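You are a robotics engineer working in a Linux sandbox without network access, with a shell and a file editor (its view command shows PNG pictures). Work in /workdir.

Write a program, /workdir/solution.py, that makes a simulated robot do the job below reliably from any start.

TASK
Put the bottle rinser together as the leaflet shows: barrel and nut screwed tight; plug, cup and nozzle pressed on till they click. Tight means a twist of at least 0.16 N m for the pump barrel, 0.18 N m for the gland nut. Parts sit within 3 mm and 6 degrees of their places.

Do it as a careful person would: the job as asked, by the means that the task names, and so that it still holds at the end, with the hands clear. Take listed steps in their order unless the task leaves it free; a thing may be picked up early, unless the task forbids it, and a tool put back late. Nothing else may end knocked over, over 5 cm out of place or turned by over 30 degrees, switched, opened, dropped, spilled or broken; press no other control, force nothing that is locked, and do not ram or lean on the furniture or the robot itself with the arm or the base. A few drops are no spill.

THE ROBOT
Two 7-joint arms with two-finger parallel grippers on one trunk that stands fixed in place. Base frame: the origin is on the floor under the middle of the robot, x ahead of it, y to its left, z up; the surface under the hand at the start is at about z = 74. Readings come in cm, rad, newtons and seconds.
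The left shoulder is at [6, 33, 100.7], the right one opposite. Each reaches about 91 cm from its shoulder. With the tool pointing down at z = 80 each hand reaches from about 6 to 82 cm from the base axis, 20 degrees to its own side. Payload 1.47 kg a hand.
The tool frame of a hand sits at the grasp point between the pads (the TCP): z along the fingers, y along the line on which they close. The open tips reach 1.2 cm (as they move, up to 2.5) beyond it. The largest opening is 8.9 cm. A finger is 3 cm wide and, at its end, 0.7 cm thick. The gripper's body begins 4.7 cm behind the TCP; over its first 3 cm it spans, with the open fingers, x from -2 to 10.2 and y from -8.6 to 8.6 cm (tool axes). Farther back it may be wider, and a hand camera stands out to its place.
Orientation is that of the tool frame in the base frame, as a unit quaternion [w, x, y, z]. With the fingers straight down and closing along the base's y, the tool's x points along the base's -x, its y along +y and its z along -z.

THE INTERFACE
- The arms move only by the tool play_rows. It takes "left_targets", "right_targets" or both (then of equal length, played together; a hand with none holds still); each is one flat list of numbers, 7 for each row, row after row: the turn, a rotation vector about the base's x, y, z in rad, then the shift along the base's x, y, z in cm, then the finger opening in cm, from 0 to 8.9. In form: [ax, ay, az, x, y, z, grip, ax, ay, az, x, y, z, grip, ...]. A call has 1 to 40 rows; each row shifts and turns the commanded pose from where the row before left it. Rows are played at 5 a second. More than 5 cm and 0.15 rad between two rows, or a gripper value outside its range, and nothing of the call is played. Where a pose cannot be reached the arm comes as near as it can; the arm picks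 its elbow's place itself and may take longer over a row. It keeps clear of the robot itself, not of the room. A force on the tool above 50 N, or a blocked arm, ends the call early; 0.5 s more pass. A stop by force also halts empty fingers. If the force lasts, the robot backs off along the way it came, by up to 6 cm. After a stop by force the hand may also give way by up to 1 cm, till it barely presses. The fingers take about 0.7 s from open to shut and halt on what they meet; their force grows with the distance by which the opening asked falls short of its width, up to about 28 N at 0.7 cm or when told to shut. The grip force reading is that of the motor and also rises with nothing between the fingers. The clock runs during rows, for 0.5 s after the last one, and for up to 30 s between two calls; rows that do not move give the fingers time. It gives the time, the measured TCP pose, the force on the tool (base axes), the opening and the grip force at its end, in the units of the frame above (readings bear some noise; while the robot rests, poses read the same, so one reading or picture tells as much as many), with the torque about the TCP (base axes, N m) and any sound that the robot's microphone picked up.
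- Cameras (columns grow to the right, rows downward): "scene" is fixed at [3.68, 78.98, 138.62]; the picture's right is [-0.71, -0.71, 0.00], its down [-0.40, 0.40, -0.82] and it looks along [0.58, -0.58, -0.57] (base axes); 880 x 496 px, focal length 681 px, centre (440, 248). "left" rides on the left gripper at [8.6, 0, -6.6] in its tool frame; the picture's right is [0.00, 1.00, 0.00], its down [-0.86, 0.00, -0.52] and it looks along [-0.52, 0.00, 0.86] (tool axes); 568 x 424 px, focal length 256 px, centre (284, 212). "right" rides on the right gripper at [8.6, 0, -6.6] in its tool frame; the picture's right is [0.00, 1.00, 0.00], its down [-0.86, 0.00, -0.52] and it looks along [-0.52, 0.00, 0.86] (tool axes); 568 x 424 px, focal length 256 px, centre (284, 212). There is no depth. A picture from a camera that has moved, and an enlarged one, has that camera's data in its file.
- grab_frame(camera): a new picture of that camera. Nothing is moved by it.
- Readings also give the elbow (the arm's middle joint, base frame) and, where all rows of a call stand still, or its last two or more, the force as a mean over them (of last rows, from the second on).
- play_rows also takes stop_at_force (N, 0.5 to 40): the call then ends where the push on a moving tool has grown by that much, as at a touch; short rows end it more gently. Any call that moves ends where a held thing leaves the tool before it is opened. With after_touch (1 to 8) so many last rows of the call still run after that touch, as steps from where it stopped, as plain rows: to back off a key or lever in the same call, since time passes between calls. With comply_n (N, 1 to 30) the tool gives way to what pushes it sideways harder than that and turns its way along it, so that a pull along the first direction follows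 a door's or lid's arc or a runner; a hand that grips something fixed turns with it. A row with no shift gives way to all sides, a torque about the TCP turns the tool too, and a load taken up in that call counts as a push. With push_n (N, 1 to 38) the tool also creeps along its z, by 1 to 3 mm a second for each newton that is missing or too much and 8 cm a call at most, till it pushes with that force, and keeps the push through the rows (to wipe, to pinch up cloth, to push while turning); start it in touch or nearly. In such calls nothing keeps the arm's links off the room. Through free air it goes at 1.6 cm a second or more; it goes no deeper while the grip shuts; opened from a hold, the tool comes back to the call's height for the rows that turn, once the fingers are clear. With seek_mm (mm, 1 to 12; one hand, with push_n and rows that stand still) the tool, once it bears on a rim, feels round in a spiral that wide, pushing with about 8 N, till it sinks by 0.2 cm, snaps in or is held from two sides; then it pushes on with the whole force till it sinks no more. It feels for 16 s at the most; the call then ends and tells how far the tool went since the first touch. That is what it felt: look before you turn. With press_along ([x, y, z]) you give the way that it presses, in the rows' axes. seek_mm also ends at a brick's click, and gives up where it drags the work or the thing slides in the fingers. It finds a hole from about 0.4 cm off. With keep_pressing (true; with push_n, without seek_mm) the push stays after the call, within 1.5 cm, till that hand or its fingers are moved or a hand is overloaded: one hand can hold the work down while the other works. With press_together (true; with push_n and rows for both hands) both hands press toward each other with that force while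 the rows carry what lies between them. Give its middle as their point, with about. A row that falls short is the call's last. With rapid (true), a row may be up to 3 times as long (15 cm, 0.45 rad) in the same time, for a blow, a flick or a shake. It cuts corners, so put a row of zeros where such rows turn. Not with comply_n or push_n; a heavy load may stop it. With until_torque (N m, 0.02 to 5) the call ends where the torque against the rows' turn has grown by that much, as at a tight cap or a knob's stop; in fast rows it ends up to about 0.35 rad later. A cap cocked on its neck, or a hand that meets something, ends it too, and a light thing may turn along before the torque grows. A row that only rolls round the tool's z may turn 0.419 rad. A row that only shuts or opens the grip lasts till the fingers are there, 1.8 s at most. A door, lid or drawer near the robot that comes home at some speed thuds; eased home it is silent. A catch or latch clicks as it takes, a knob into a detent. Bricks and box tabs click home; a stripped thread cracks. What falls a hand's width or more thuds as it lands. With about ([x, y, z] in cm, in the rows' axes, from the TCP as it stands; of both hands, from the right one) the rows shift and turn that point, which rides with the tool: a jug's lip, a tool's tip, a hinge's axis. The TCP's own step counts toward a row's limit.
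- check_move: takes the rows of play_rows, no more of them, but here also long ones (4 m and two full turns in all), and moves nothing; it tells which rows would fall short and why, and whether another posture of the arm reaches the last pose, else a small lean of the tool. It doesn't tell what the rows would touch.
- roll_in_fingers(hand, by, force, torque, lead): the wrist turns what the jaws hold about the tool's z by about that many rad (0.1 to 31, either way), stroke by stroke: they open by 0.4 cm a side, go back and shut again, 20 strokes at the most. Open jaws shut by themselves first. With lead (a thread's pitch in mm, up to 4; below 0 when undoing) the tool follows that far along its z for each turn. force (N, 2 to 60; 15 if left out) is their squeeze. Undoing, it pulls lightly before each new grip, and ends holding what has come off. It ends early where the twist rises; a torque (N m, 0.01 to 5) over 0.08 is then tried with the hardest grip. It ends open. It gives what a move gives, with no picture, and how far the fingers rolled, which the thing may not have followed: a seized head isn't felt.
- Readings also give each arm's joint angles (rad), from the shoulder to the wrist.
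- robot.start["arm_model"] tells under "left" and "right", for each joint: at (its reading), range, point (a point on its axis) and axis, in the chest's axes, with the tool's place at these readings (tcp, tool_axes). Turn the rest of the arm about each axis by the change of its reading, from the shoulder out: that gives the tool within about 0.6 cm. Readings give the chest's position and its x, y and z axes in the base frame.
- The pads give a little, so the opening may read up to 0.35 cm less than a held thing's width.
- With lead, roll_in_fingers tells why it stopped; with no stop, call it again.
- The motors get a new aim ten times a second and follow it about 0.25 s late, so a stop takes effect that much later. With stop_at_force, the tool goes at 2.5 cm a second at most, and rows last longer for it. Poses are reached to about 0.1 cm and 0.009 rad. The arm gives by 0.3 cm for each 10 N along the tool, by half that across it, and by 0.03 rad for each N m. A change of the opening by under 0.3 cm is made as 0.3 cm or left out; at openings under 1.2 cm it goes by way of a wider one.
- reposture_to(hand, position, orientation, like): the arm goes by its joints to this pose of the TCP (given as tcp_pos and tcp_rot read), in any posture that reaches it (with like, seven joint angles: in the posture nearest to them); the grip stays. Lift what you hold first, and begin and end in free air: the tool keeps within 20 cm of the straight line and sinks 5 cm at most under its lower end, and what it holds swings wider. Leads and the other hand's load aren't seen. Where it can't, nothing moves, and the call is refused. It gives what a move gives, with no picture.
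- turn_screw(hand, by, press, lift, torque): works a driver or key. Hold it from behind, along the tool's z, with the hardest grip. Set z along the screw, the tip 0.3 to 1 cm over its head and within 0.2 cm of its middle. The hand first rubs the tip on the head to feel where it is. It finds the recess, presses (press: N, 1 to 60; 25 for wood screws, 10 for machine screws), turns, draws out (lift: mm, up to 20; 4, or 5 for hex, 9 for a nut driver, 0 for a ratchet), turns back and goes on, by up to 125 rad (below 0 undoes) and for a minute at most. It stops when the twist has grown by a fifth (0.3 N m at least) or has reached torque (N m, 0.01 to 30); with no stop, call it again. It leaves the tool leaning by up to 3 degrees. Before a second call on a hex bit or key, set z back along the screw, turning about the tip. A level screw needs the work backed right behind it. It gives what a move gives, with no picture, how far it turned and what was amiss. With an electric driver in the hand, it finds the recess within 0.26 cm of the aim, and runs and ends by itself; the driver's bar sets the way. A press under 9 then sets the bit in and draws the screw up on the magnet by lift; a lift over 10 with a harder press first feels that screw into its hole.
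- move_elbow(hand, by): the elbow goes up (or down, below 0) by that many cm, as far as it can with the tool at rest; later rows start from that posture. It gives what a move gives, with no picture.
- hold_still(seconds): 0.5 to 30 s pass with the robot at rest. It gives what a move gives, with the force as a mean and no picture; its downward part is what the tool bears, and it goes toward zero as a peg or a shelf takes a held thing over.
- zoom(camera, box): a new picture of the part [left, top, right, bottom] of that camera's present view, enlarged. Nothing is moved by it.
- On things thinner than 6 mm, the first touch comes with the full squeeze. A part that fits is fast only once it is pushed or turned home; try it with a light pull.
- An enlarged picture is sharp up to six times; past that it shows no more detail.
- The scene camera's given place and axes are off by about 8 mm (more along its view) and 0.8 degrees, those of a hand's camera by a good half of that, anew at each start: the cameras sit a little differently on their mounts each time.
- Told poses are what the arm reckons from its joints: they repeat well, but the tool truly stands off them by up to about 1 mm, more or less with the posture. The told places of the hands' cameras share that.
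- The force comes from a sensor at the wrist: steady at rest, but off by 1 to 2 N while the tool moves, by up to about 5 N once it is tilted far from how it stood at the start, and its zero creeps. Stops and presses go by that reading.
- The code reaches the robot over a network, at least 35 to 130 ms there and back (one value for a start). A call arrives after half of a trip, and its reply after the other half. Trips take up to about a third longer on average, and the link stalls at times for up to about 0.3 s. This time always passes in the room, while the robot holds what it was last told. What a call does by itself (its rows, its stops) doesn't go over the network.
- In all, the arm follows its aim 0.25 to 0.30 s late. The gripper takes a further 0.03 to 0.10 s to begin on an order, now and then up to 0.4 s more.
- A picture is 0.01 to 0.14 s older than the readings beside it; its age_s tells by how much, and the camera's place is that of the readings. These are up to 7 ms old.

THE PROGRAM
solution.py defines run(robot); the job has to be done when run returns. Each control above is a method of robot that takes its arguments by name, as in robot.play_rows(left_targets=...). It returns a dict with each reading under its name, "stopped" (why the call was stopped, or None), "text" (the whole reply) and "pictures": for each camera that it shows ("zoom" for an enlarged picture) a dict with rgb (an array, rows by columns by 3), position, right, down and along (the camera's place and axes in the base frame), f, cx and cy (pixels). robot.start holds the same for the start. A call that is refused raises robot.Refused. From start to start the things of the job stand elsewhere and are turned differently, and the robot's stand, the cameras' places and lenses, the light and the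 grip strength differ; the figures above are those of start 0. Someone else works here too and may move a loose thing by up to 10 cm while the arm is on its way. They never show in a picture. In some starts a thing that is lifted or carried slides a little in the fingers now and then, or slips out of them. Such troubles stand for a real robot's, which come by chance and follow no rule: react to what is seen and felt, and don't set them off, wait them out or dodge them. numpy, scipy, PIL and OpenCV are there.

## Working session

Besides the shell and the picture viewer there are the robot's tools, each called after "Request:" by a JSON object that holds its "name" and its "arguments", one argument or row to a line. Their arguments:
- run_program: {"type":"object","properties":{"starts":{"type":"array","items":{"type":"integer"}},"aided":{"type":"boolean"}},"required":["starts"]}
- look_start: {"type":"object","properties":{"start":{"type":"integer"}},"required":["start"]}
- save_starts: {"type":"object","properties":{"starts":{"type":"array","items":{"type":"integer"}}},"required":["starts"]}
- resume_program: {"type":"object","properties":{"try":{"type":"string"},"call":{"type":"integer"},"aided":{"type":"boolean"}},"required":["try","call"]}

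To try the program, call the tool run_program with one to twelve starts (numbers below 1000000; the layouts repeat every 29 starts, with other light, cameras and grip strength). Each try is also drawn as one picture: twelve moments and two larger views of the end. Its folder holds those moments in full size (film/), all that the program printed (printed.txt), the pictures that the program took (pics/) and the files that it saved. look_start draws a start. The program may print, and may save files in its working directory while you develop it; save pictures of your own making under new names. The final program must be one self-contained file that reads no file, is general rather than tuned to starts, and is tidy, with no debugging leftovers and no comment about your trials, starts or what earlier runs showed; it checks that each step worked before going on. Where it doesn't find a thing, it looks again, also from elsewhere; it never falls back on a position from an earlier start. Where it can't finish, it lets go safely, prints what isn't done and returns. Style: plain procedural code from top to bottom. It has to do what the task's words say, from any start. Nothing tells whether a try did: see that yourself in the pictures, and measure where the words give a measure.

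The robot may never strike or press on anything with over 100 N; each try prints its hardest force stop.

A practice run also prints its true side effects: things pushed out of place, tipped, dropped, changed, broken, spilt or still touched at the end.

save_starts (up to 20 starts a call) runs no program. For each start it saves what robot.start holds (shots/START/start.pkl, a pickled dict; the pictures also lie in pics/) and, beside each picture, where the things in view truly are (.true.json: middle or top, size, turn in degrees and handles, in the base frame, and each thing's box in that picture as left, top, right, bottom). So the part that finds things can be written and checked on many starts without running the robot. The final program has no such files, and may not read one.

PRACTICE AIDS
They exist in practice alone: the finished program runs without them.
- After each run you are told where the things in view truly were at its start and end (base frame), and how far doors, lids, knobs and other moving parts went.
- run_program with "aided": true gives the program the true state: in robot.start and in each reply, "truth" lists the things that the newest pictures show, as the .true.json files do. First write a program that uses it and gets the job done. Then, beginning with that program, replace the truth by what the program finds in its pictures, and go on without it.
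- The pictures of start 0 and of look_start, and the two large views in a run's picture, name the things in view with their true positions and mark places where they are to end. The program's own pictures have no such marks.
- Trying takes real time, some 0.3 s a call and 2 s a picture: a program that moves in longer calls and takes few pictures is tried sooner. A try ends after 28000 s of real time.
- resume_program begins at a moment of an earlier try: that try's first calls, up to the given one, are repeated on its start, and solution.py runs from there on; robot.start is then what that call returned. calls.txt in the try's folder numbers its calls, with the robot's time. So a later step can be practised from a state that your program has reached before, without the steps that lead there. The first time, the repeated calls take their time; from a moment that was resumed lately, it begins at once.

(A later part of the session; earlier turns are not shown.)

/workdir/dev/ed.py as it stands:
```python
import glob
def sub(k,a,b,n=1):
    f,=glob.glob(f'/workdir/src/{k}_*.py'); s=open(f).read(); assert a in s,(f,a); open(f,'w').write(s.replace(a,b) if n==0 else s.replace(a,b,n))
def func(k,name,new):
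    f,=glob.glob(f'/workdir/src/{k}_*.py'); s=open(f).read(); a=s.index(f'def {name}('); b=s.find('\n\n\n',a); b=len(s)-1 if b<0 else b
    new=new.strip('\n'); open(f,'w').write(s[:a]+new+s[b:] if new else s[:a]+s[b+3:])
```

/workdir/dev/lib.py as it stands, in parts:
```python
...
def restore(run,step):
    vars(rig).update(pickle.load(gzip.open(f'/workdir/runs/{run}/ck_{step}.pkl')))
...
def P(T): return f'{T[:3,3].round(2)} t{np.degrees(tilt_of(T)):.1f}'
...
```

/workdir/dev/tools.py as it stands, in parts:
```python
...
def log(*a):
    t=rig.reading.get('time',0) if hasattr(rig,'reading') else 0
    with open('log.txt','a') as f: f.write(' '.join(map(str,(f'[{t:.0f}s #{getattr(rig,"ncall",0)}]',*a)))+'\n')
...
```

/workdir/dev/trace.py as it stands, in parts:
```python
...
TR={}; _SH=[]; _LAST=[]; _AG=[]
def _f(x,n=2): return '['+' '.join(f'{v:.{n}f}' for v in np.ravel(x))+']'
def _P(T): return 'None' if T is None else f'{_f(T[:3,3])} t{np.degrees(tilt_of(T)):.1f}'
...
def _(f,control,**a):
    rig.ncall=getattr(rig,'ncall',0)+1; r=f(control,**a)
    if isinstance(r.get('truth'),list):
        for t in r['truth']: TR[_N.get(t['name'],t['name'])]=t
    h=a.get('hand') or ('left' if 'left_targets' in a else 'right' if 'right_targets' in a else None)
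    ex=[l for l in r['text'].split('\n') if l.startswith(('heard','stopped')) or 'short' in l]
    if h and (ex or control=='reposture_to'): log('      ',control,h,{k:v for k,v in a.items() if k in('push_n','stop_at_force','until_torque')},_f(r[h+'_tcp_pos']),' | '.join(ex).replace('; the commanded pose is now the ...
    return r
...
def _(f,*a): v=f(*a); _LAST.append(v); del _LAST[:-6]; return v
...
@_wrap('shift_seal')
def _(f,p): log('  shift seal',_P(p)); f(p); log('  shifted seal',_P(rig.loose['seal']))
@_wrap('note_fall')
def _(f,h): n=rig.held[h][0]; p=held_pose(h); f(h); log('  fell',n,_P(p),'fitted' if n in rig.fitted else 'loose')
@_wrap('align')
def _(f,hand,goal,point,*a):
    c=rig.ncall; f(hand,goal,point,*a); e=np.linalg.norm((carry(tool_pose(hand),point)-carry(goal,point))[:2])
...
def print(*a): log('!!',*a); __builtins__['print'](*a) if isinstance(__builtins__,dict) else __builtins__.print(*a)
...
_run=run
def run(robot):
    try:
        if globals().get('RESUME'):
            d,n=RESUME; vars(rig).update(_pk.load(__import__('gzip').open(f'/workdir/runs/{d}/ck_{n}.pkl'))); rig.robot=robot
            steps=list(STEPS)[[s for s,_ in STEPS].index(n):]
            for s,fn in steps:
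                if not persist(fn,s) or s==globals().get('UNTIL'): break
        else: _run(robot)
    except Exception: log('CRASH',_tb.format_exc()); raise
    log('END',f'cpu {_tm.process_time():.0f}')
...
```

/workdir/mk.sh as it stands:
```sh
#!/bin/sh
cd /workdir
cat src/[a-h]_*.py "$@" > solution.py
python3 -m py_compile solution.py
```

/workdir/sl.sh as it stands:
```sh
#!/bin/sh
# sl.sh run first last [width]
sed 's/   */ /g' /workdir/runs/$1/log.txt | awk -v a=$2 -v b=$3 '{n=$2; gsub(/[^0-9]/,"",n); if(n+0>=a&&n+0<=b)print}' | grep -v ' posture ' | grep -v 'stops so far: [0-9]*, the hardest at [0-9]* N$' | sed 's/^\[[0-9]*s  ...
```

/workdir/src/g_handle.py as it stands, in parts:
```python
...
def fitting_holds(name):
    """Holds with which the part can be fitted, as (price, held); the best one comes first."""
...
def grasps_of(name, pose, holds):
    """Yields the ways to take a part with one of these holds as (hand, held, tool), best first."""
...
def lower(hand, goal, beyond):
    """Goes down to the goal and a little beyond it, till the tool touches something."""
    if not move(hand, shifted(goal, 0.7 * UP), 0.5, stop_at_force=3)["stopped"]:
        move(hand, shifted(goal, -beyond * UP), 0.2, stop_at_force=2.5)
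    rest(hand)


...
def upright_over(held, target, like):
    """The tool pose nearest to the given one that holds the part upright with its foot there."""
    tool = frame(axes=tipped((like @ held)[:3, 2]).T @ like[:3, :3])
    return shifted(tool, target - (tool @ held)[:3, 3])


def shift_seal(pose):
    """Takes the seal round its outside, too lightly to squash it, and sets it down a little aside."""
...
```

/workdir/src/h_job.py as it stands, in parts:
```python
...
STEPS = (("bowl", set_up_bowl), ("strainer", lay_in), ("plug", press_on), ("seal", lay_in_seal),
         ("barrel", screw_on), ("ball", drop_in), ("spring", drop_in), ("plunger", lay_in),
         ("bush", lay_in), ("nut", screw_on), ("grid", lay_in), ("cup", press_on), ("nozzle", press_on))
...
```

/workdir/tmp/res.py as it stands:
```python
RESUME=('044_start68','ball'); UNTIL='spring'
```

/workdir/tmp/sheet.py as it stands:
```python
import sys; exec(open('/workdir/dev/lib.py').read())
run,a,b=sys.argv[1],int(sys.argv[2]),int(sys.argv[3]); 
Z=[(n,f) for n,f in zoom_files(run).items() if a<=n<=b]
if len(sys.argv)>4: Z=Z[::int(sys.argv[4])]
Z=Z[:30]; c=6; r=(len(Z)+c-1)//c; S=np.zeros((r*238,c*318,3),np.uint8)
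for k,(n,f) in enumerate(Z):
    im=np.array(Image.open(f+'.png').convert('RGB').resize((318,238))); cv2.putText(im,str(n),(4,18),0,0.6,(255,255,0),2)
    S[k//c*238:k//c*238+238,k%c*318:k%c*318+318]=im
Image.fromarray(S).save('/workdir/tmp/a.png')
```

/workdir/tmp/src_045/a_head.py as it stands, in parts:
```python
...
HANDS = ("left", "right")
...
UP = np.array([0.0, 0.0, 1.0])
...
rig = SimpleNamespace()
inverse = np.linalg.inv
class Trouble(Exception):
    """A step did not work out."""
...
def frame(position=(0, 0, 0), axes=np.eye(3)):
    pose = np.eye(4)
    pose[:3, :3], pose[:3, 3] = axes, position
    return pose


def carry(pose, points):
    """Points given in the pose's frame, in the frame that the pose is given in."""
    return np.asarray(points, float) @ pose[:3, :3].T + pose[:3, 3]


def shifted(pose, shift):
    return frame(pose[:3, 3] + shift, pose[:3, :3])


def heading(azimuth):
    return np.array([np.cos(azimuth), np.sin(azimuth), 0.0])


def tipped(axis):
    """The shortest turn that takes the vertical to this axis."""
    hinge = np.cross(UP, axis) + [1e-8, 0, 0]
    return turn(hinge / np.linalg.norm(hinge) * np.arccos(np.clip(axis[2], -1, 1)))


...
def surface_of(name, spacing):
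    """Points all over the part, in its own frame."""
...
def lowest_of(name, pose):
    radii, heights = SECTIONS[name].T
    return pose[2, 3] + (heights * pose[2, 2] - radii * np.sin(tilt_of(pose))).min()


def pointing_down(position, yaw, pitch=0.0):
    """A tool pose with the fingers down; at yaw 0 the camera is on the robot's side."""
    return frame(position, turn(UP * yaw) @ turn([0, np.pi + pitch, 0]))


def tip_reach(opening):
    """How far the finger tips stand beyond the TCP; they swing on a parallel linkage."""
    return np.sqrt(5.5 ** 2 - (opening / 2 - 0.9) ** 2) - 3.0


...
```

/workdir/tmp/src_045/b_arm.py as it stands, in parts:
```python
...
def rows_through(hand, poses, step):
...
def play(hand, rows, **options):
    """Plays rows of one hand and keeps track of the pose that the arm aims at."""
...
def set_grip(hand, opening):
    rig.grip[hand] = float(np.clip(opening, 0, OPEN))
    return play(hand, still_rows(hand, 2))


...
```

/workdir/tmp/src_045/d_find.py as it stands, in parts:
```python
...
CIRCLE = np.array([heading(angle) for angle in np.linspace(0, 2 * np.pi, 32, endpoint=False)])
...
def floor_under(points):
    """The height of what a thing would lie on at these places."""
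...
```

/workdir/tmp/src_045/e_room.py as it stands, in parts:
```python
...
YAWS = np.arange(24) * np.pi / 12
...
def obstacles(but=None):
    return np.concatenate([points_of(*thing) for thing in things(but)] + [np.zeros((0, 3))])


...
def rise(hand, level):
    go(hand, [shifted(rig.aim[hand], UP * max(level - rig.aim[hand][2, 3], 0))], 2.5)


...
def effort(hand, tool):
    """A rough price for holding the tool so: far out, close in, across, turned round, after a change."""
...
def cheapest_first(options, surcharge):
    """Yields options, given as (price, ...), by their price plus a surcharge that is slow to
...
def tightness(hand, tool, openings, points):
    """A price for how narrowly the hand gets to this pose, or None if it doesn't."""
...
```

View /workdir/tmp/a.png

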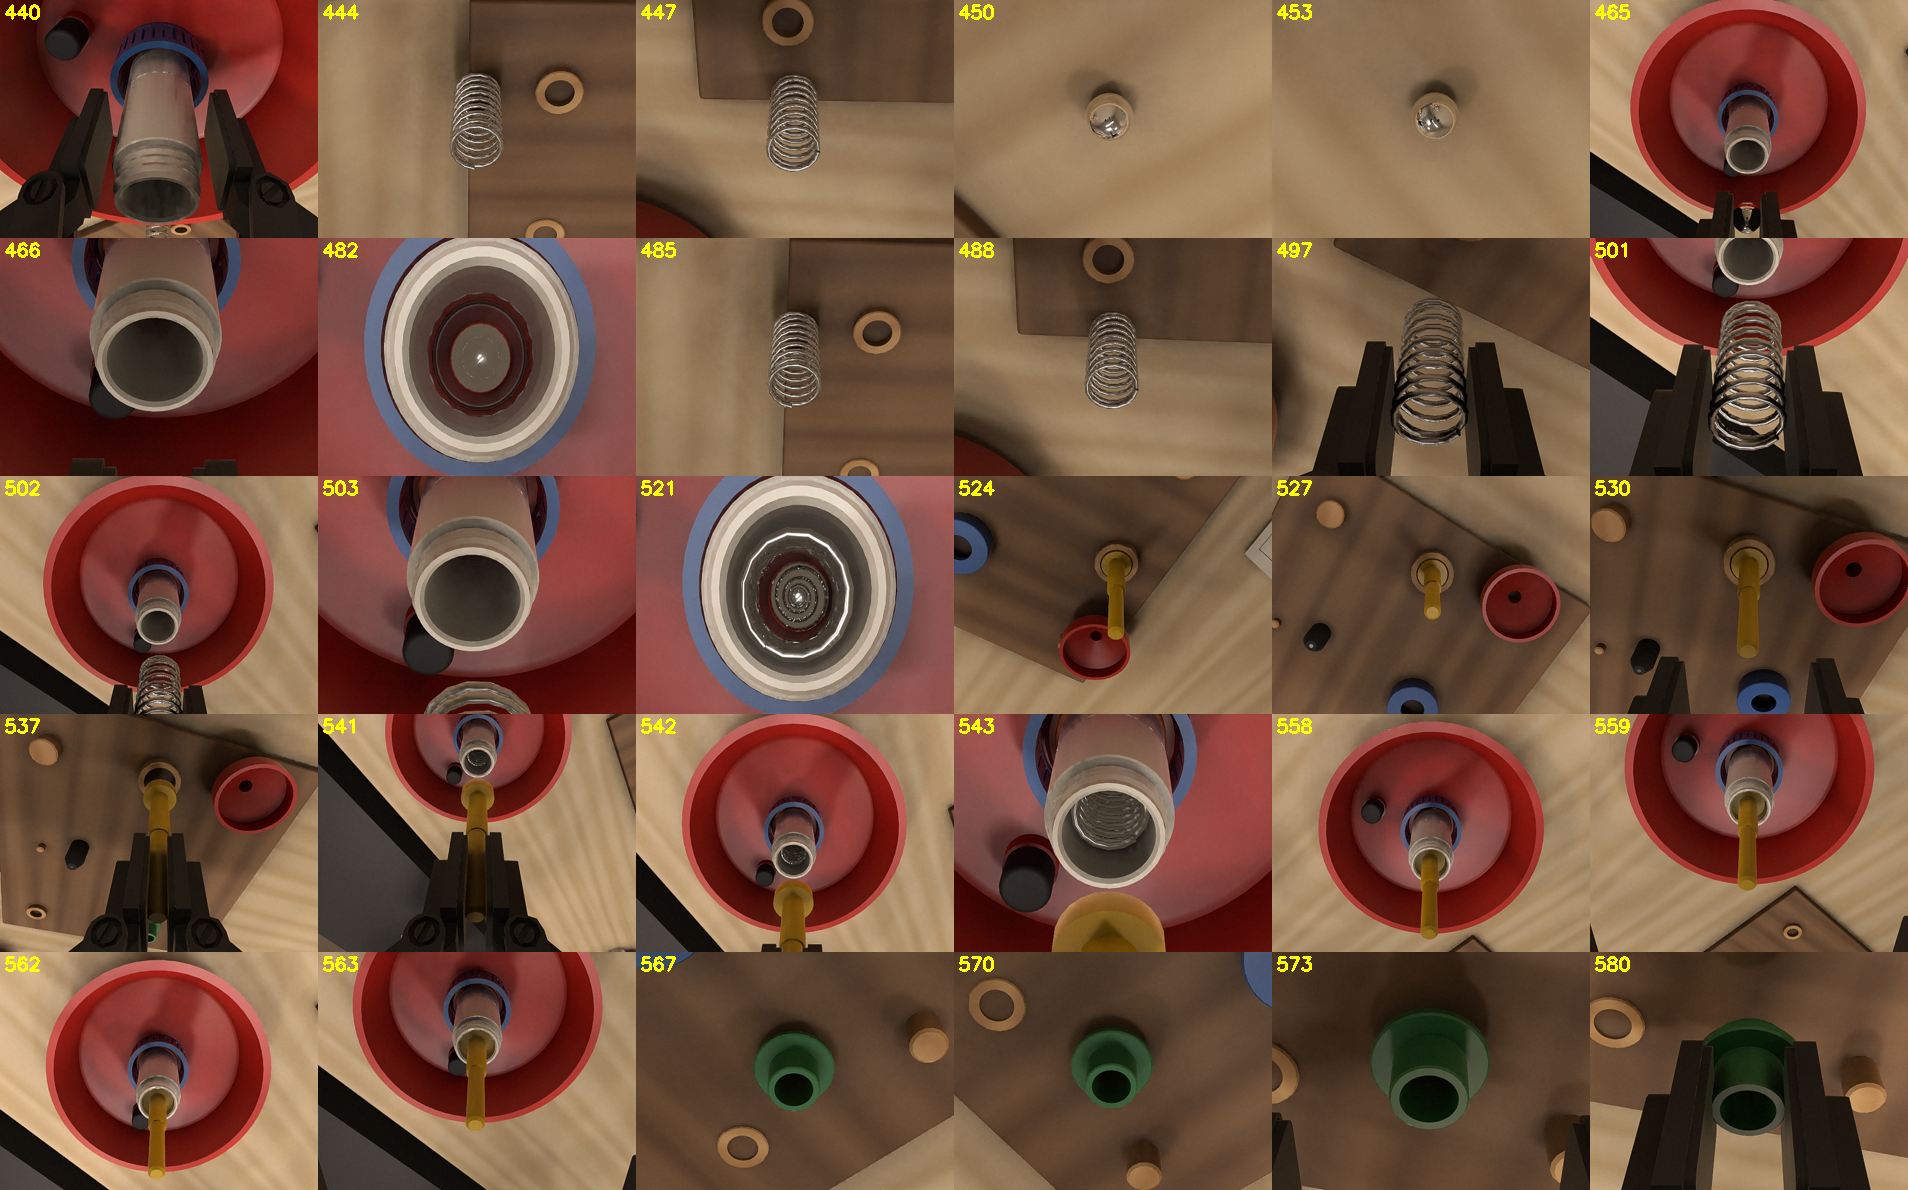

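```bash
cd /workdir && cp tmp/clean_046.py tmp/good_046.py && cp -r src tmp/src_046 && python3 tmp/sheet.py 046_start25 225 300 && cp tmp/a.png tmp/b.png && python3 tmp/sheet.py 046_start27 270 480
```

```text
(no output)
```

View /workdir/tmp/b.png

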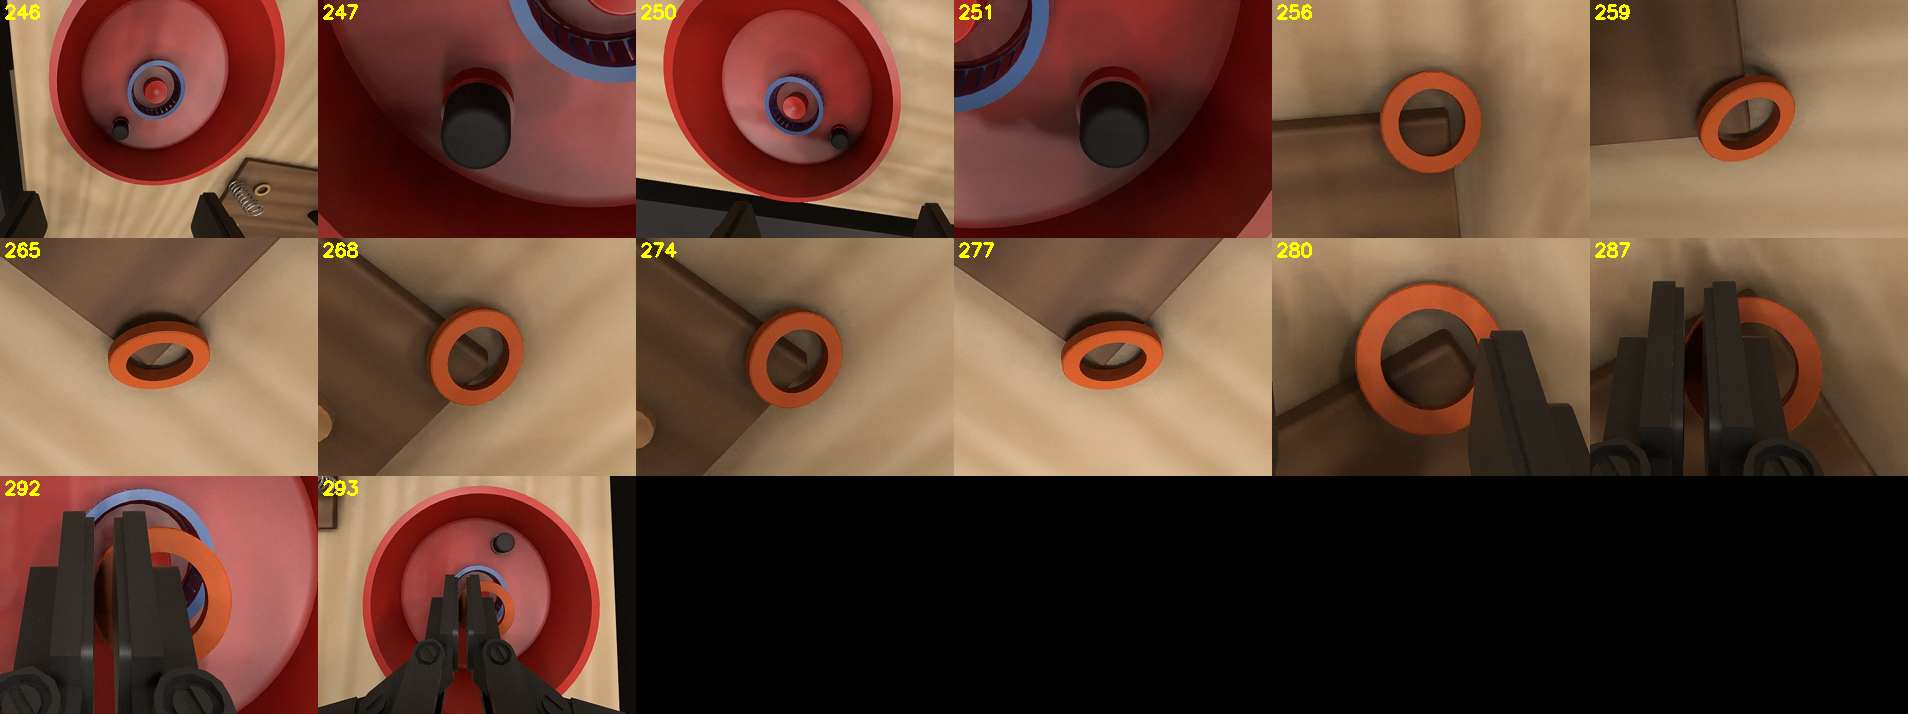

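View /workdir/tmp/a.png

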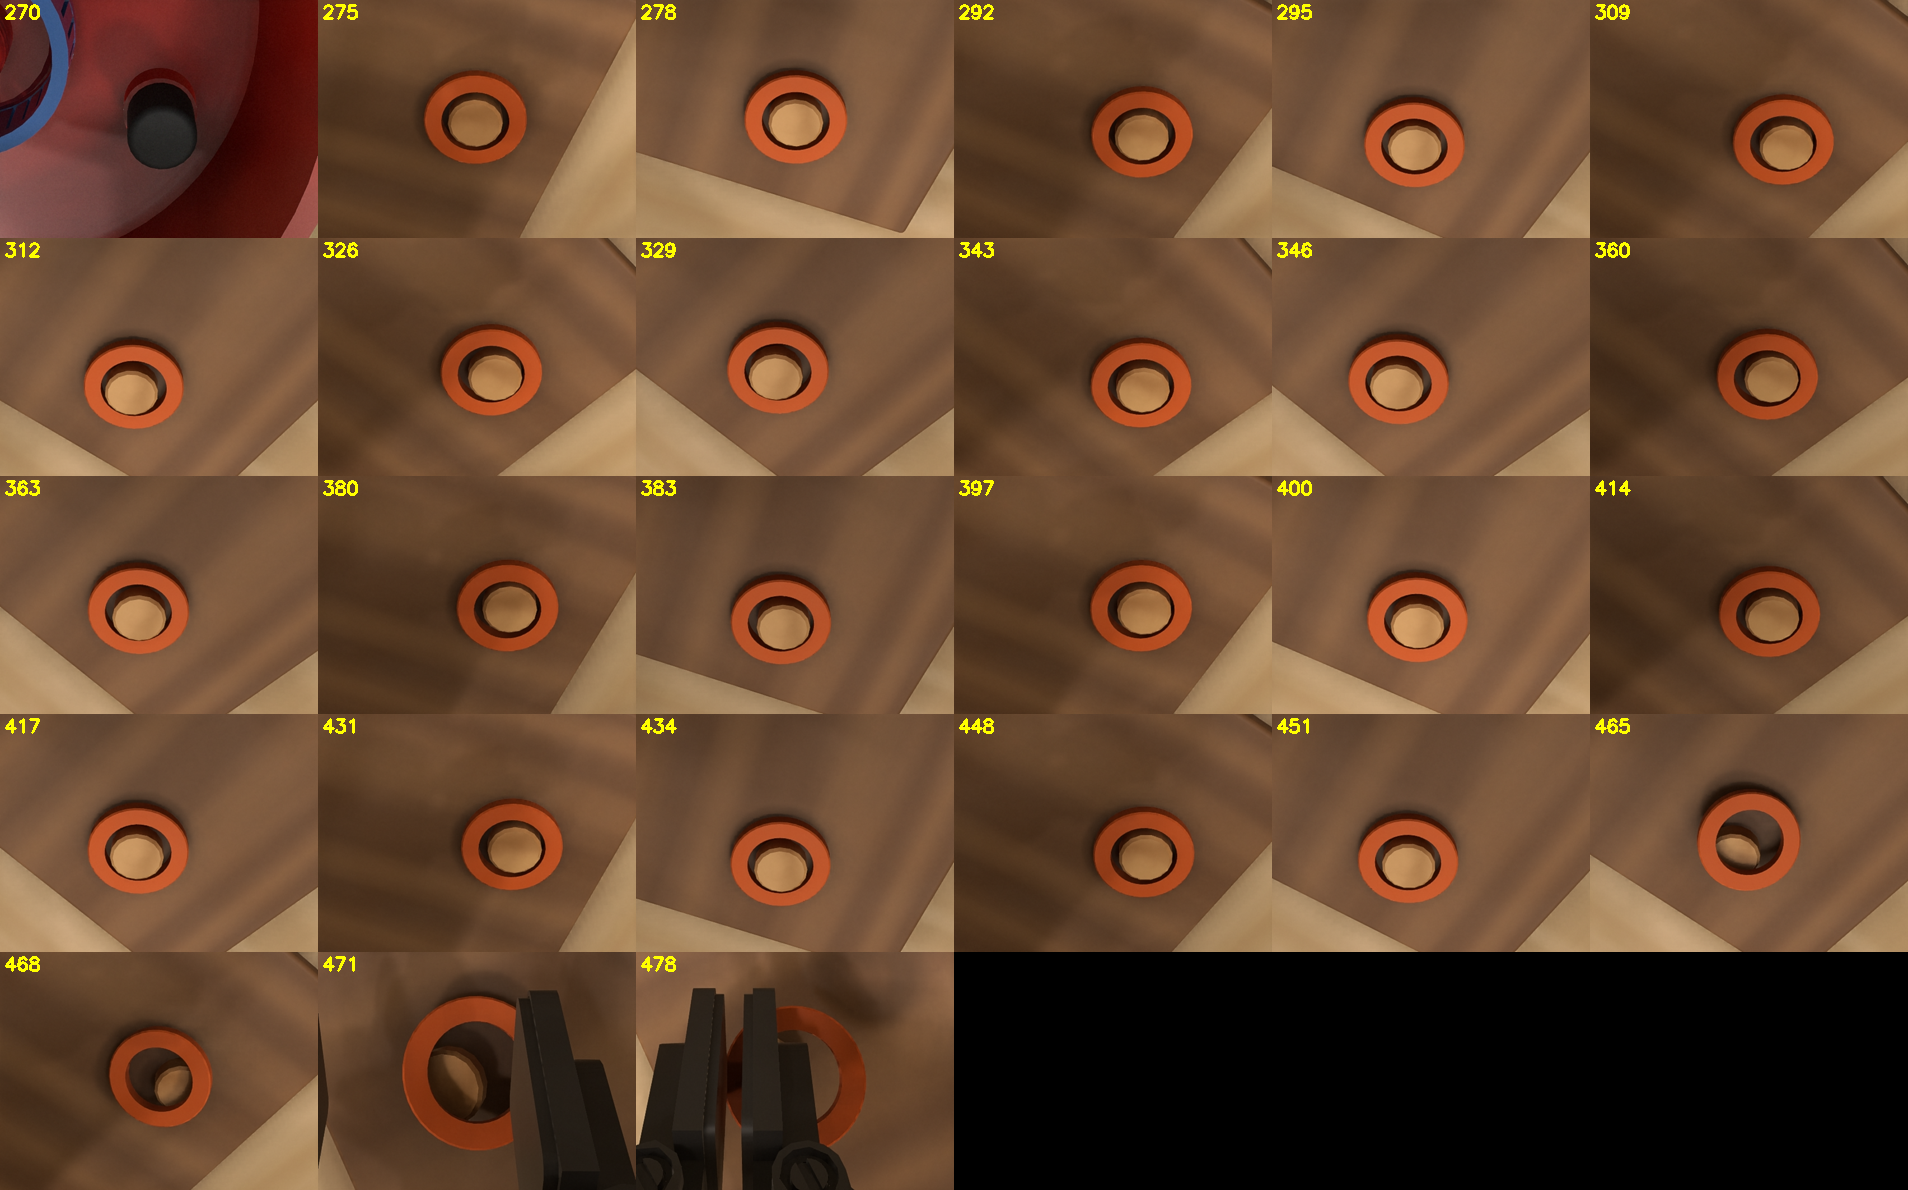

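```bash
cd /workdir && python3 - <<'E'
p='/workdir/dev/trace.py'; s=open(p).read()
s=s.replace("""        else: _run(robot)""","""        else:
            global STEPS
            if globals().get('UNTIL'): STEPS=STEPS[:[s for s,_ in STEPS].index(UNTIL)+1]
            _run(robot)""").replace("def run(robot):\n    try:","def run(robot):\n    global STEPS\n    try:").replace("            global STEPS\n            if","            if")
s=s.replace("""def _(f,p): log('  shift seal',_P(p)); f(p); log('  shifted seal',_P(rig.loose['seal']))""","""def _(f,p):
    log('  shift seal',_P(p)); rig._v=True
    try: f(p)
    finally: rig._v=False
    log('  shifted seal',_P(rig.loose['seal']))""")
s=s.replace("""    if h and (ex or control=='reposture_to')""","""    if h and getattr(rig,'_v',0): log('      .',control,h,_f(r[h+'_tcp_pos']),r[h+'_finger_gap'],r[h+'_finger_force'],_f(r[h+'_contact_force'],1),TR.get('seal',{}).get('centre'))
    if h and (ex or control=='reposture_to')""")
open(p,'w').write(s)
E
echo "UNTIL='seal'" > tmp/res.py; ./mk.sh dev/tools.py dev/trace.py tmp/res.py; tail -25 dev/trace.py | head -18
```

```text
@_wrap('find_drain')
def _(f,views): f(views); log('  drain',_f(rig.drain),f'{np.linalg.norm(rig.drain):.2f}',_f([s for s,_ in _AG[-2:]]))
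def print(*a): log('!!',*a); __builtins__['print'](*a) if isinstance(__builtins__,dict) else __builtins__.print(*a)
_SKIP=('robot','reading','ncall')
@_wrap('persist')
def _(f,step,*a):
    log('==',step.__name__,*a,f'cpu {_tm.process_time():.0f}')
    if a and step is not park: _pk.dump({k:(v.astype(np.float16) if k=='ground' and False else v) for k,v in vars(rig).items() if k not in('robot',) and k!='reading'}|{'reading':{k:v for k,v in rig.reading.items() if k!='pictures'}},__import__('gzip').open(f'ck_{a[0]}.pkl','wb',1))
    return f(step,*a)
_run=run
def run(robot):
    global STEPS
    try:
        if globals().get('RESUME'):
            d,n=RESUME; vars(rig).update(_pk.load(__import__('gzip').open(f'/workdir/runs/{d}/ck_{n}.pkl'))); rig.robot=robot
            steps=list(STEPS)[[s for s,_ in STEPS].index(n):]
            for s,fn in steps:
                if not persist(fn,s) or s==globals().get('UNTIL'): break
```

Request:
{"name": "run_program", "arguments": {
  "starts": [25,27],
  "aided": true
}}

```text
start 25: the program ran to its end; ended at 446 s after 317 calls; force stops 0; side effects: none; picture: runs/047_start25/film.png
truly, at the start (base frame, cm): rinser bowl middle [65.9, 8.4, 77.0], turned -96.0 degrees; strainer ring middle [45.3, 32.1, 75.2], turned -178.0 degrees; seal ring middle [50.1, 20.6, 75.0], turned 74.0 degrees; valve ball middle [62.2, -36.4, 74.7], turned -87.0 degrees; spring middle [50.0, -10.0, 77.2], turned -95.0 degrees; plunger middle [73.7, -17.8, 79.7], turned 91.0 degrees; guide bush middle [55.7, -22.2, 76.1], turned 5.0 degrees; drip grid middle [68.5, 31.5, 76.2], turned 90.0 degrees; drain plug middle [44.1, -13.1, 74.9], turned -156.0 degrees; pump barrel middle [65.5, -6.2, 78.7], turned 88.0 degrees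; gland nut middle [63.4, -22.4, 75.8], turned -84.0 degrees; bottle cup middle [75.6, -23.9, 76.8], turned 38.0 degrees; spray nozzle middle [64.7, -12.9, 76.3], turned -71.0 degrees; grid board middle [64.0, 31.5, 74.8], turned -90.0 degrees; pump board middle [63.7, -18.0, 75.2], turned -89.0 degrees
truly, at the end (base frame, cm): rinser bowl middle [34.8, 0.7, 77.0], turned -97.0 degrees; strainer ring middle [34.8, 0.7, 76.0], turned 133.0 degrees; seal ring middle [34.7, 0.7, 75.6], turned 121.0 degrees; valve ball middle [62.2, -36.4, 74.7], turned -87.0 degrees; spring middle [50.0, -10.0, 77.2], turned -95.0 degrees; plunger middle [73.7, -17.8, 79.7], turned 91.0 degrees; guide bush middle [55.7, -22.2, 76.1], turned 5.0 degrees; drip grid middle [68.5, 31.5, 76.2], turned 90.0 degrees; drain plug middle [32.2, -4.1, 76.0], turned 157.0 degrees; pump barrel middle [65.5, -6.2, 78.7], turned 88.0 degrees; gland nut middle [63.4, -22.4, 75.8], turned -84.0 degrees; bottle cup middle [75.6, -23.9, 76.8], turned 38.0 degrees; spray nozzle middle [64.7, -12.9, 76.3], turned -71.0 degrees; muslin middle [35.0, -63.3, 75.9], its own corners [[25.5, -67.3, 74.1], [29.8, -60.0, 74.1], [40.3, -60.8, 74.1], [34.4, -70.4, 74.2]], 23% lying open; blue glass cloth middle [52.6, -65.7, 76.0], its own corners [[52.3, -66.0, 74.1], [57.0, -54.0, 75.8], [57.8, -58.5, 77.1], [42.7, -71.3, 74.1]], 22% lying open
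the fingers can't get at the seal
the fingers can't get at the seal
The rinser is together.

start 27: the program ran to its end; ended at 577 s after 397 calls; force stops 0; side effects: none; picture: runs/047_start27/film.png
truly, at the start (base frame, cm): rinser bowl middle [68.4, 8.5, 77.0], turned -98.0 degrees; strainer ring middle [50.7, 43.2, 75.7], turned -147.0 degrees; seal ring middle [57.5, 27.9, 75.2], turned 92.0 degrees; valve ball middle [64.6, -35.3, 74.7], turned -49.0 degrees; spring middle [56.0, -20.7, 77.2], turned 0.0 degrees; plunger middle [78.5, -19.0, 79.7], turned 90.0 degrees; guide bush middle [66.8, -15.2, 76.1], turned -33.0 degrees; drip grid middle [73.8, 41.6, 76.2], turned 2.0 degrees; drain plug middle [56.1, -36.1, 75.2], turned 149.0 degrees; pump barrel middle [77.5, -25.0, 78.7], turned 133.0 degrees; gland nut middle [66.8, -8.2, 75.8], turned 92.0 degrees; bottle cup middle [56.6, -7.1, 76.8], turned 151.0 degrees; spray nozzle middle [60.2, -23.2, 76.3], turned -137.0 degrees; pump board middle [68.5, -19.0, 75.2], turned -90.0 degrees; muslin middle [40.0, -63.3, 75.9], its own corners [[30.5, -67.3, 74.1], [34.8, -60.0, 74.1], [45.3, -60.8, 74.1], [39.4, -70.4, 74.2]], 23% lying open; grid board middle [68.2, 33.3, 74.8], turned -88.0 degrees
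truly, at the end (base frame, cm): rinser bowl middle [36.9, 0.8, 77.0], turned -98.0 degrees; strainer ring middle [36.9, 0.9, 76.0], turned 151.0 degrees; seal ring middle [36.9, 0.8, 75.6], turned -77.0 degrees; valve ball middle [64.6, -35.3, 74.7], turned -49.0 degrees; spring middle [56.0, -20.7, 77.2], turned 0.0 degrees; plunger middle [78.5, -19.0, 79.7], turned 90.0 degrees; guide bush middle [66.8, -15.2, 76.1], turned -33.0 degrees; drip grid middle [73.7, 41.6, 76.2], turned 1.0 degrees; drain plug middle [34.2, -3.8, 76.0], turned -150.0 degrees; pump barrel middle [77.5, -25.0, 78.7], turned 133.0 degrees; gland nut middle [66.8, -8.2, 75.8], turned 92.0 degrees; bottle cup middle [56.6, -7.1, 76.8], turned 151.0 degrees; spray nozzle middle [60.2, -23.2, 76.3], turned -137.0 degrees; muslin middle [40.0, -63.3, 75.9], its own corners [[30.5, -67.3, 74.1], [34.8, -60.0, 74.1], [45.3, -60.8, 74.1], [39.4, -70.4, 74.2]], 23% lying open; blue glass cloth middle [57.6, -65.7, 76.0], its own corners [[57.3, -66.0, 74.1], [62.0, -54.0, 75.8], [62.8, -58.5, 77.1], [47.7, -71.3, 74.1]], 22% lying open
the seal won't come to lie as it should
The rinser is together.
```

```bash
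cd /workdir && ./sl.sh 047_start27 260 400 | cut -c1-170 | head -120; ./sl.sh 047_start25 245 320 | cut -c1-170; grep -c "shift seal" runs/0[34]*/log.txt | grep -v ":0"
```

```text
[#265] look seal [57.52 27.95 75.00] t0.0 err[0.02 0.05 0.05] tt0 scores [0.86]
[#265] shift seal [57.52 27.95 75.00] t0.0
[#266] .  left [57.54 27.97 79.98] 4.64 0.1 [-0.1 -0.5 -0.3] [57.5, 27.9, 75.2]
[#267] .  left [57.53 27.92 78.18] 4.64 0.0 [0.2 -0.6 -0.2] [57.5, 27.9, 75.2]
[#268] .  left [57.54 27.96 77.47] 4.64 0.0 [0.2 -0.6 -0.2] [57.5, 27.9, 75.2]
[#270] .  left [57.54 27.95 77.47] 3.6 3.2 [0.0 -0.6 -0.1] [57.5, 27.9, 75.3]
[#271] .  left [58.31 27.88 78.59] 3.44 0.1 [0.1 -0.5 -0.3] [58.1, 27.9, 75.7]
[#271]  left {} [58.31 27.88 78.59]  4 the held thing left the tool
[#272] .  left [58.29 27.88 78.19] 3.48 0.9 [-0.1 -0.3 0.2] [58.0, 27.9, 75.7]
[#273] .  left [58.29 27.89 78.12] 3.44 0.0 [0.1 -0.5 -0.4] [57.7, 28.0, 75.6]
[#273]  left {'saf': 2.5} [58.29 27.89 78.12]  3 touch
[#275] .  left [58.29 27.90 78.13] 4.64 0.0 [0.0 -0.6 -0.3] [57.7, 27.9, 75.2]
[#276] .  left [58.30 27.90 81.12] 4.64 0.0 [0.1 -0.7 -0.7] [57.7, 27.9, 75.2]
[#276] shifted seal [58.29 27.89 75.00] t0.0
[#282] look seal [57.73 27.91 75.00] t0.0 err[0.03 0.01 0.05] tt0 scores [0.59]
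[#282] shift seal [57.73 27.91 75.00] t0.0
[#283] .  left [57.76 27.85 79.99] 4.56 0.0 [0.2 -0.8 -0.3] [57.7, 27.9, 75.2]
[#284] .  left [57.78 27.84 78.22] 4.56 0.1 [0.1 -0.7 -0.2] [57.7, 27.9, 75.2]
[#285] .  left [57.77 27.91 77.51] 4.56 0.1 [0.1 -0.7 -0.4] [57.7, 27.9, 75.2]
[#287] .  left [57.78 27.93 77.53] 3.56 4.6 [0.0 -0.5 -0.3] [57.7, 27.9, 75.3]
[#288] .  left [58.66 27.87 78.55] 3.36 0.0 [0.1 -0.8 -0.2] [57.8, 27.9, 75.2]
[#288]  left {} [58.66 27.87 78.55]  4 the held thing left the tool
[#289] .  left [58.68 27.86 78.21] 3.36 0.1 [-0.1 -0.8 -0.2] [57.8, 27.9, 75.2]
[#290] .  left [58.67 27.87 77.97] 3.36 0.1 [0.1 -0.5 0.2] [57.8, 27.9, 75.3]
[#290]  left {'saf': 2.5} [58.67 27.87 77.97]  4 touch
[#292] .  left [58.66 27.87 77.97] 4.56 0.0 [0.0 -0.7 -0.3] [57.8, 27.9, 75.2]
[#293] .  left [58.68 27.89 80.95] 4.56 0.1 [-0.1 -0.5 -0.4] [57.8, 27.9, 75.2]
[#293] shifted seal [58.67 27.87 75.00] t0.0
[#299] look seal [57.77 27.96 75.00] t0.0 err[-0.03 0.06 0.05] tt0 scores [0.61]
[#299] shift seal [57.77 27.96 75.00] t0.0
[#300] .  left [57.84 27.94 79.97] 4.6 0.0 [0.3 -0.5 -0.6] [57.8, 27.9, 75.2]
[#301] .  left [57.78 27.92 78.15] 4.6 0.1 [0.1 -0.8 -0.4] [57.8, 27.9, 75.2]
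[#302] .  left [57.81 27.90 77.53] 4.6 0.1 [0.3 -0.5 0.0] [57.8, 27.9, 75.2]
[#304] .  left [57.81 27.91 77.54] 3.56 3.3 [0.2 -0.6 -0.2] [57.8, 27.9, 75.3]
[#305] .  left [58.73 27.95 78.60] 3.4 0.0 [0.2 -0.7 0.0] [57.8, 27.9, 75.2]
[#305]  left {} [58.73 27.95 78.60]  4 the held thing left the tool
[#306] .  left [58.74 27.97 78.15] 3.4 0.0 [0.2 -0.6 -0.2] [57.8, 27.9, 75.2]
[#307] .  left [58.78 27.95 77.90] 3.44 0.4 [0.1 -0.6 0.0] [57.8, 27.9, 75.2]
[#307]  left {'saf': 2.5} [58.78 27.95 77.90]  4 touch
[#309] .  left [58.78 27.95 77.89] 4.6 0.1 [0.2 -0.7 0.0] [57.8, 27.9, 75.2]
[#310] .  left [58.73 27.95 80.90] 4.6 0.1 [0.0 -0.6 -0.4] [57.8, 27.9, 75.2]
[#310] shifted seal [58.78 27.95 75.00] t0.0
[#316] look seal [57.77 27.95 75.00] t0.0 err[-0.03 0.05 0.05] tt0 scores [0.61]
[#316] shift seal [57.77 27.95 75.00] t0.0
[#317] .  left [57.80 27.97 80.01] 4.64 0.0 [0.0 -0.4 -0.3] [57.8, 27.9, 75.2]
[#318] .  left [57.84 27.98 78.17] 4.64 0.1 [0.3 -0.5 -0.3] [57.8, 27.9, 75.2]
[#319] .  left [57.78 27.96 77.48] 4.64 0.0 [0.1 -0.6 -0.2] [57.8, 27.9, 75.2]
[#321] .  left [57.78 27.97 77.50] 3.56 3.1 [0.1 -0.4 -0.2] [57.8, 28.0, 75.3]
[#322] .  left [58.59 27.92 78.63] 3.44 0.1 [0.1 -0.7 -0.2] [57.7, 28.0, 75.2]
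[#322]  left {} [58.59 27.92 78.63]  4 the held thing left the tool
[#323] .  left [58.61 27.91 78.17] 3.44 0.0 [0.1 -0.6 -0.4] [57.7, 28.0, 75.2]
[#324] .  left [58.58 27.92 77.94] 3.44 0.0 [0.1 -0.7 0.1] [57.7, 28.0, 75.3]
[#324]  left {'saf': 2.5} [58.58 27.92 77.94]  3 touch
[#326] .  left [58.58 27.92 77.95] 4.64 0.0 [0.1 -0.8 -0.3] [57.7, 28.0, 75.2]
[#327] .  left [58.58 27.93 80.92] 4.64 0.1 [0.0 -0.6 -0.1] [57.7, 28.0, 75.2]
[#327] shifted seal [58.58 27.93 75.00] t0.0
[#327] !! the seal won't come to lie as it should
[#336] look seal [57.72 27.99 75.00] t0.0 err[0.02 -0.01 0.05] tt0 scores [0.85]
[#336] shift seal [57.72 27.99 75.00] t0.0
[#337] .  left [57.79 27.99 79.96] 4.64 0.1 [-0.1 -0.6 -0.4] [57.7, 28.0, 75.2]
[#338] .  left [57.83 27.98 78.16] 4.64 0.2 [0.0 -0.9 -0.2] [57.7, 28.0, 75.2]
[#339] .  left [57.78 27.93 77.53] 4.64 0.1 [-0.1 -0.4 -0.4] [57.7, 28.0, 75.2]
[#341] .  left [57.77 27.92 77.53] 3.56 2.8 [0.0 -0.7 -0.3] [57.7, 27.9, 75.4]
[#342] .  left [58.69 27.95 78.56] 3.44 1.1 [-0.5 -0.9 -0.3] [58.6, 28.0, 76.1]
[#342]  left {} [58.69 27.95 78.56]  4 the held thing left the tool
[#343] .  left [58.68 27.99 78.21] 3.44 0.5 [0.2 -0.6 0.4] [58.7, 28.0, 75.7]
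[#344] .  left [58.69 27.99 77.79] 3.44 0.9 [0.0 -0.7 -0.5] [58.7, 28.0, 75.9]
[#344]  left {'saf': 2.5} [58.69 27.99 77.79]  4 touch
[#346] .  left [58.70 27.99 77.79] 4.56 0.0 [0.2 -0.6 -0.4] [58.7, 28.0, 75.7]
[#347] .  left [58.66 27.99 80.83] 4.56 0.0 [0.2 -0.4 -0.5] [58.7, 28.0, 75.7]
[#347] shifted seal [58.70 27.99 75.00] t0.0
[#353] look seal [58.61 27.98 75.46] t15.5 err[-0.03 -0.01 0.00] tt15 scores [0.80]
[#353] take seal left pitch 0.75 lean 37 roll -13 clear 0.35 [-1.55 1.46 2.56]
[#363] held seal gap 0.56 27.1 moved [0.09 0.01 -0.03] -0.0deg agree [0.57 0.12 0.14 0.25 0.40 0.11]
[#368] held seal gap 0.56 26.9 moved [0.04 0.02 -0.08] 0.0deg agree [0.64 0.17 0.21 0.40 0.32 0.18]
[#369] hover seal bowl moved [0.05 0.01] 0.78
[#383] align 6 0.031
[#385] enter seal [0. 0.] True [0.04 0.06 3.24] t0.1 F [0.3 -1.0 0.7]
[#396] inspect seal [0.00 -0.08 1.45] t1.0 [0.69 0.61] true [0.0 0.0 1.3]
[#396] == park left cpu 31
[#397] !! The rinser is together.
[#397] END cpu 31

[#253] inspect plug [-0.01 -0.02 0.85] t0.3 [0.63 0.55] true [-2.6 -4.8 0.8]
[#253] == lay_in_seal seal cpu 29
[#255] reposture_to right {} [27.95 -41.99 100.00] 
[#261] look seal [50.14 20.68 74.74] t26.1 err[-0.02 -0.01 -0.04] tt26 scores [0.82]
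[#261] shift seal [50.14 20.68 74.74] t26.1
[#261] !! the fingers can't get at the seal
[#270] look seal [50.14 20.67 74.73] t26.0 err[-0.02 -0.02 -0.05] tt26 scores [0.85]
[#270] shift seal [50.14 20.67 74.73] t26.0
[#270] !! the fingers can't get at the seal
[#279] look seal [50.15 20.69 74.75] t26.2 err[-0.01 -0.01 -0.02] tt26 scores [0.83]
[#279] take seal left pitch 0.60 lean 8 roll 0 clear 0.60 [-1.43 -1.46 2.64]
[#289] held seal gap 0.55 27.3 moved [0.03 -0.01 -0.16] -0.0deg agree [0.67 0.13 0.20 0.68 0.17 0.11]
[#294] held seal gap 0.55 26.7 moved [-0.00 0.00 -0.01] 0.0deg agree [0.71 0.15 0.20 0.52 0.33 0.26]
[#295] hover seal bowl moved [-0.09 0.02] 0.80
[#305] enter seal [0. 0.] True [0.01 0.05 3.19] t0.1 F [0.5 0.2 -0.0]
[#316] inspect seal [-0.10 -0.02 1.44] t0.5 [0.74 0.75] true [-0.1 0.0 1.3]
[#316] == park left cpu 32
[#317] !! The rinser is together.
[#317] END cpu 32

runs/037_start10/log.txt:1
runs/044_start68/log.txt:1
runs/047_start25/log.txt:2
runs/047_start27/log.txt:7
```

```bash
cd /workdir && cat > tmp/e.py <<'E'
exec(open('/workdir/dev/ed.py').read())
func('g','shift_seal','''def shift_seal(pose):
    """Takes the seal round its outside, too lightly to squash it, and sets it down a little aside."""
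    points, spots = obstacles("seal"), pose[:3, 3] + 4.5 * CIRCLE
    floors = floor_under(spots[:, None] + np.r_[2.2 * CIRCLE, CIRCLE])
    room = np.linalg.norm(spots[:, None, :2] - points[:, :2], axis=2).min(axis=1, initial=6)
    best = np.argmax(room - 5 * np.ptp(floors, axis=1) - abs(floors.max(axis=1) - lowest_of("seal", pose)))
    end = np.array([*spots[best, :2], floors[best].max()])
    options = []
    for higher in (0.05, 0.2):
        for yaw in YAWS:
            tool = pose @ pointing_down(UP * (tip_reach(3.5) + higher), yaw)
            options += [(effort(hand, tool) + 3 * abs(tool[2, 1]) + 3 * higher, hand, tool) for hand in HANDS]
    for hand, tool in cheapest_first(options, lambda hand, tool: tightness(hand, tool, (4.6, 3.5), points)):
        travel(hand, shifted(tool, 2.5 * UP), 4.6)
        lower(hand, tool, 0)
        set_grip(hand, 3.42)
        place = upright_over(inverse(tool) @ pose, end, tool)
        level = max(tool[2, 3], place[2, 3]) + 2.4
        play(hand, rows_through(hand, [shifted(at, UP * (level - at[2, 3])) for at in (tool, place)], 0.6))
        lower(hand, shifted(rig.aim[hand], UP * (place - rig.aim[hand])[2, 3]), -0.1)
        set_grip(hand, 4.6)
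        rig.loose["seal"] = frame([*rig.aim[hand][:2, 3], end[2]])
        return rise(hand, rig.aim[hand][2, 3] + 3)
    raise Trouble("the fingers can't get at the seal")
''')
E
python3 tmp/e.py && cat > tmp/s1.py <<'E'
exec(open('/workdir/dev/lib.py').read())
restore('047_start25','seal'); rig.working='left'
rng=np.random.default_rng(1)
def settle(xy):
    best=None
    pts=surface_of('seal',0.12); pts=pts[pts[:,2]<0.01]
    for tilt in np.radians(np.arange(0,40,1.5)):
        for az in (np.arange(0,6.28,0.13) if tilt else [0]):
            R=tipped(heading(az)*np.sin(tilt)+UP*np.cos(tilt)); q=pts@R.T+[*xy,0]
            z=(floor_under(q)-q[:,2]).max()
            if best is None or z+0.25*R[2,2]<best[0]-1e-4: best=(z+0.25*R[2,2],frame([*xy,z],R))
    return best[1]
class Done(Exception): pass
def travel(*a): raise Done
B=rig.boards['grid board']; res=[]
for k in range(60):
    kind=k%3
    loc=[(rng.uniform(-14,14),-11+rng.uniform(-1.5,.3)),(-14.5+rng.uniform(-1,1),-11+rng.uniform(-1,1)),(-10.85+rng.uniform(-2,2),-5+rng.uniform(-2,2))][kind]
    pose=settle(carry(B,[*loc,0])[:2]); pose=shifted(pose,rng.normal(0,0.04,3)); rig.loose['seal']=pose
    w=next(iter(grasps_of('seal',pose,fitting_holds('seal'))),None) is not None
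    try: shift_seal(pose)
    except Done: s=True
    except Trouble: s=False
    res.append((kind,w,s))
    if not w or not s: print(kind,P(pose),w,s,flush=True)
print(np.mean([[w,s,w or s] for _,w,s in res],axis=0))
E
python3 tmp/s1.py
```

```text
0 [77.95 19.31 74.64] t19.5 True False
1 [49.77 20.49 74.75] t24.0 False True
0 [74.87 20.21 74.92] t30.0 True False
[0.983 0.967 1.   ]
```

```bash
cd /workdir && grep "== lay_in_seal" runs/047_start2[57]/log.txt; echo "RESUME=('047_start27','seal'); UNTIL='seal'" > tmp/res.py; ./mk.sh dev/tools.py dev/trace.py tmp/res.py
```

```text
runs/047_start25/log.txt:[362s #253] == lay_in_seal seal cpu 29
runs/047_start27/log.txt:[337s #223] == lay_in_seal seal cpu 26
```

Request:
{"name": "resume_program", "arguments": {
  "try": "047_start27",
  "call": 223,
  "aided": true
}}

```text
start 27: the program ran to its end; ended at 744 s after 292 calls; force stops 0; side effects: none; picture: runs/048_start27/film.png
truly, at the start (base frame, cm): rinser bowl middle [68.4, 8.5, 77.0], turned -98.0 degrees; strainer ring middle [50.7, 43.2, 75.7], turned -147.0 degrees; seal ring middle [57.5, 27.9, 75.2], turned 92.0 degrees; valve ball middle [64.6, -35.3, 74.7], turned -49.0 degrees; spring middle [56.0, -20.7, 77.2], turned 0.0 degrees; plunger middle [78.5, -19.0, 79.7], turned 90.0 degrees; guide bush middle [66.8, -15.2, 76.1], turned -33.0 degrees; drip grid middle [73.8, 41.6, 76.2], turned 2.0 degrees; drain plug middle [56.1, -36.1, 75.2], turned 149.0 degrees; pump barrel middle [77.5, -25.0, 78.7], turned 133.0 degrees; gland nut middle [66.8, -8.2, 75.8], turned 92.0 degrees; bottle cup middle [56.6, -7.1, 76.8], turned 151.0 degrees; spray nozzle middle [60.2, -23.2, 76.3], turned -137.0 degrees; pump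 board middle [68.5, -19.0, 75.2], turned -90.0 degrees; muslin middle [40.0, -63.3, 75.9], its own corners [[30.5, -67.3, 74.1], [34.8, -60.0, 74.1], [45.3, -60.8, 74.1], [39.4, -70.4, 74.2]], 23% lying open; grid board middle [68.2, 33.3, 74.8], turned -88.0 degrees
truly, at the end (base frame, cm): rinser bowl middle [36.9, 0.8, 77.0], turned -98.0 degrees; strainer ring middle [36.9, 0.9, 76.0], turned 150.0 degrees; seal ring middle [36.9, 0.7, 75.6], turned -104.0 degrees; valve ball middle [64.6, -35.3, 74.7], turned -49.0 degrees; spring middle [56.0, -20.7, 77.2], turned 0.0 degrees; plunger middle [78.5, -19.0, 79.7], turned 90.0 degrees; guide bush middle [66.8, -15.2, 76.1], turned -33.0 degrees; drip grid middle [73.7, 41.6, 76.2], turned 1.0 degrees; drain plug middle [34.2, -3.8, 76.0], turned -150.0 degrees; pump barrel middle [77.5, -25.0, 78.7], turned 133.0 degrees; gland nut middle [66.8, -8.2, 75.8], turned 92.0 degrees; bottle cup middle [56.6, -7.1, 76.8], turned 151.0 degrees; spray nozzle middle [60.2, -23.2, 76.3], turned -137.0 degrees; muslin middle [40.0, -63.3, 75.9], its own corners [[30.5, -67.3, 74.1], [34.8, -60.0, 74.1], [45.3, -60.8, 74.1], [39.4, -70.4, 74.2]], 23% lying open; pump board middle [68.5, -19.0, 75.2], turned -90.0 degrees; blue glass cloth middle [57.6, -65.7, 76.0], its own corners [[57.3, -66.0, 74.1], [62.0, -54.0, 75.8], [62.8, -58.5, 77.1], [47.7, -71.3, 74.1]], 22% lying open
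the seal won't come to lie as it should
the seal won't come to lie as it should
```

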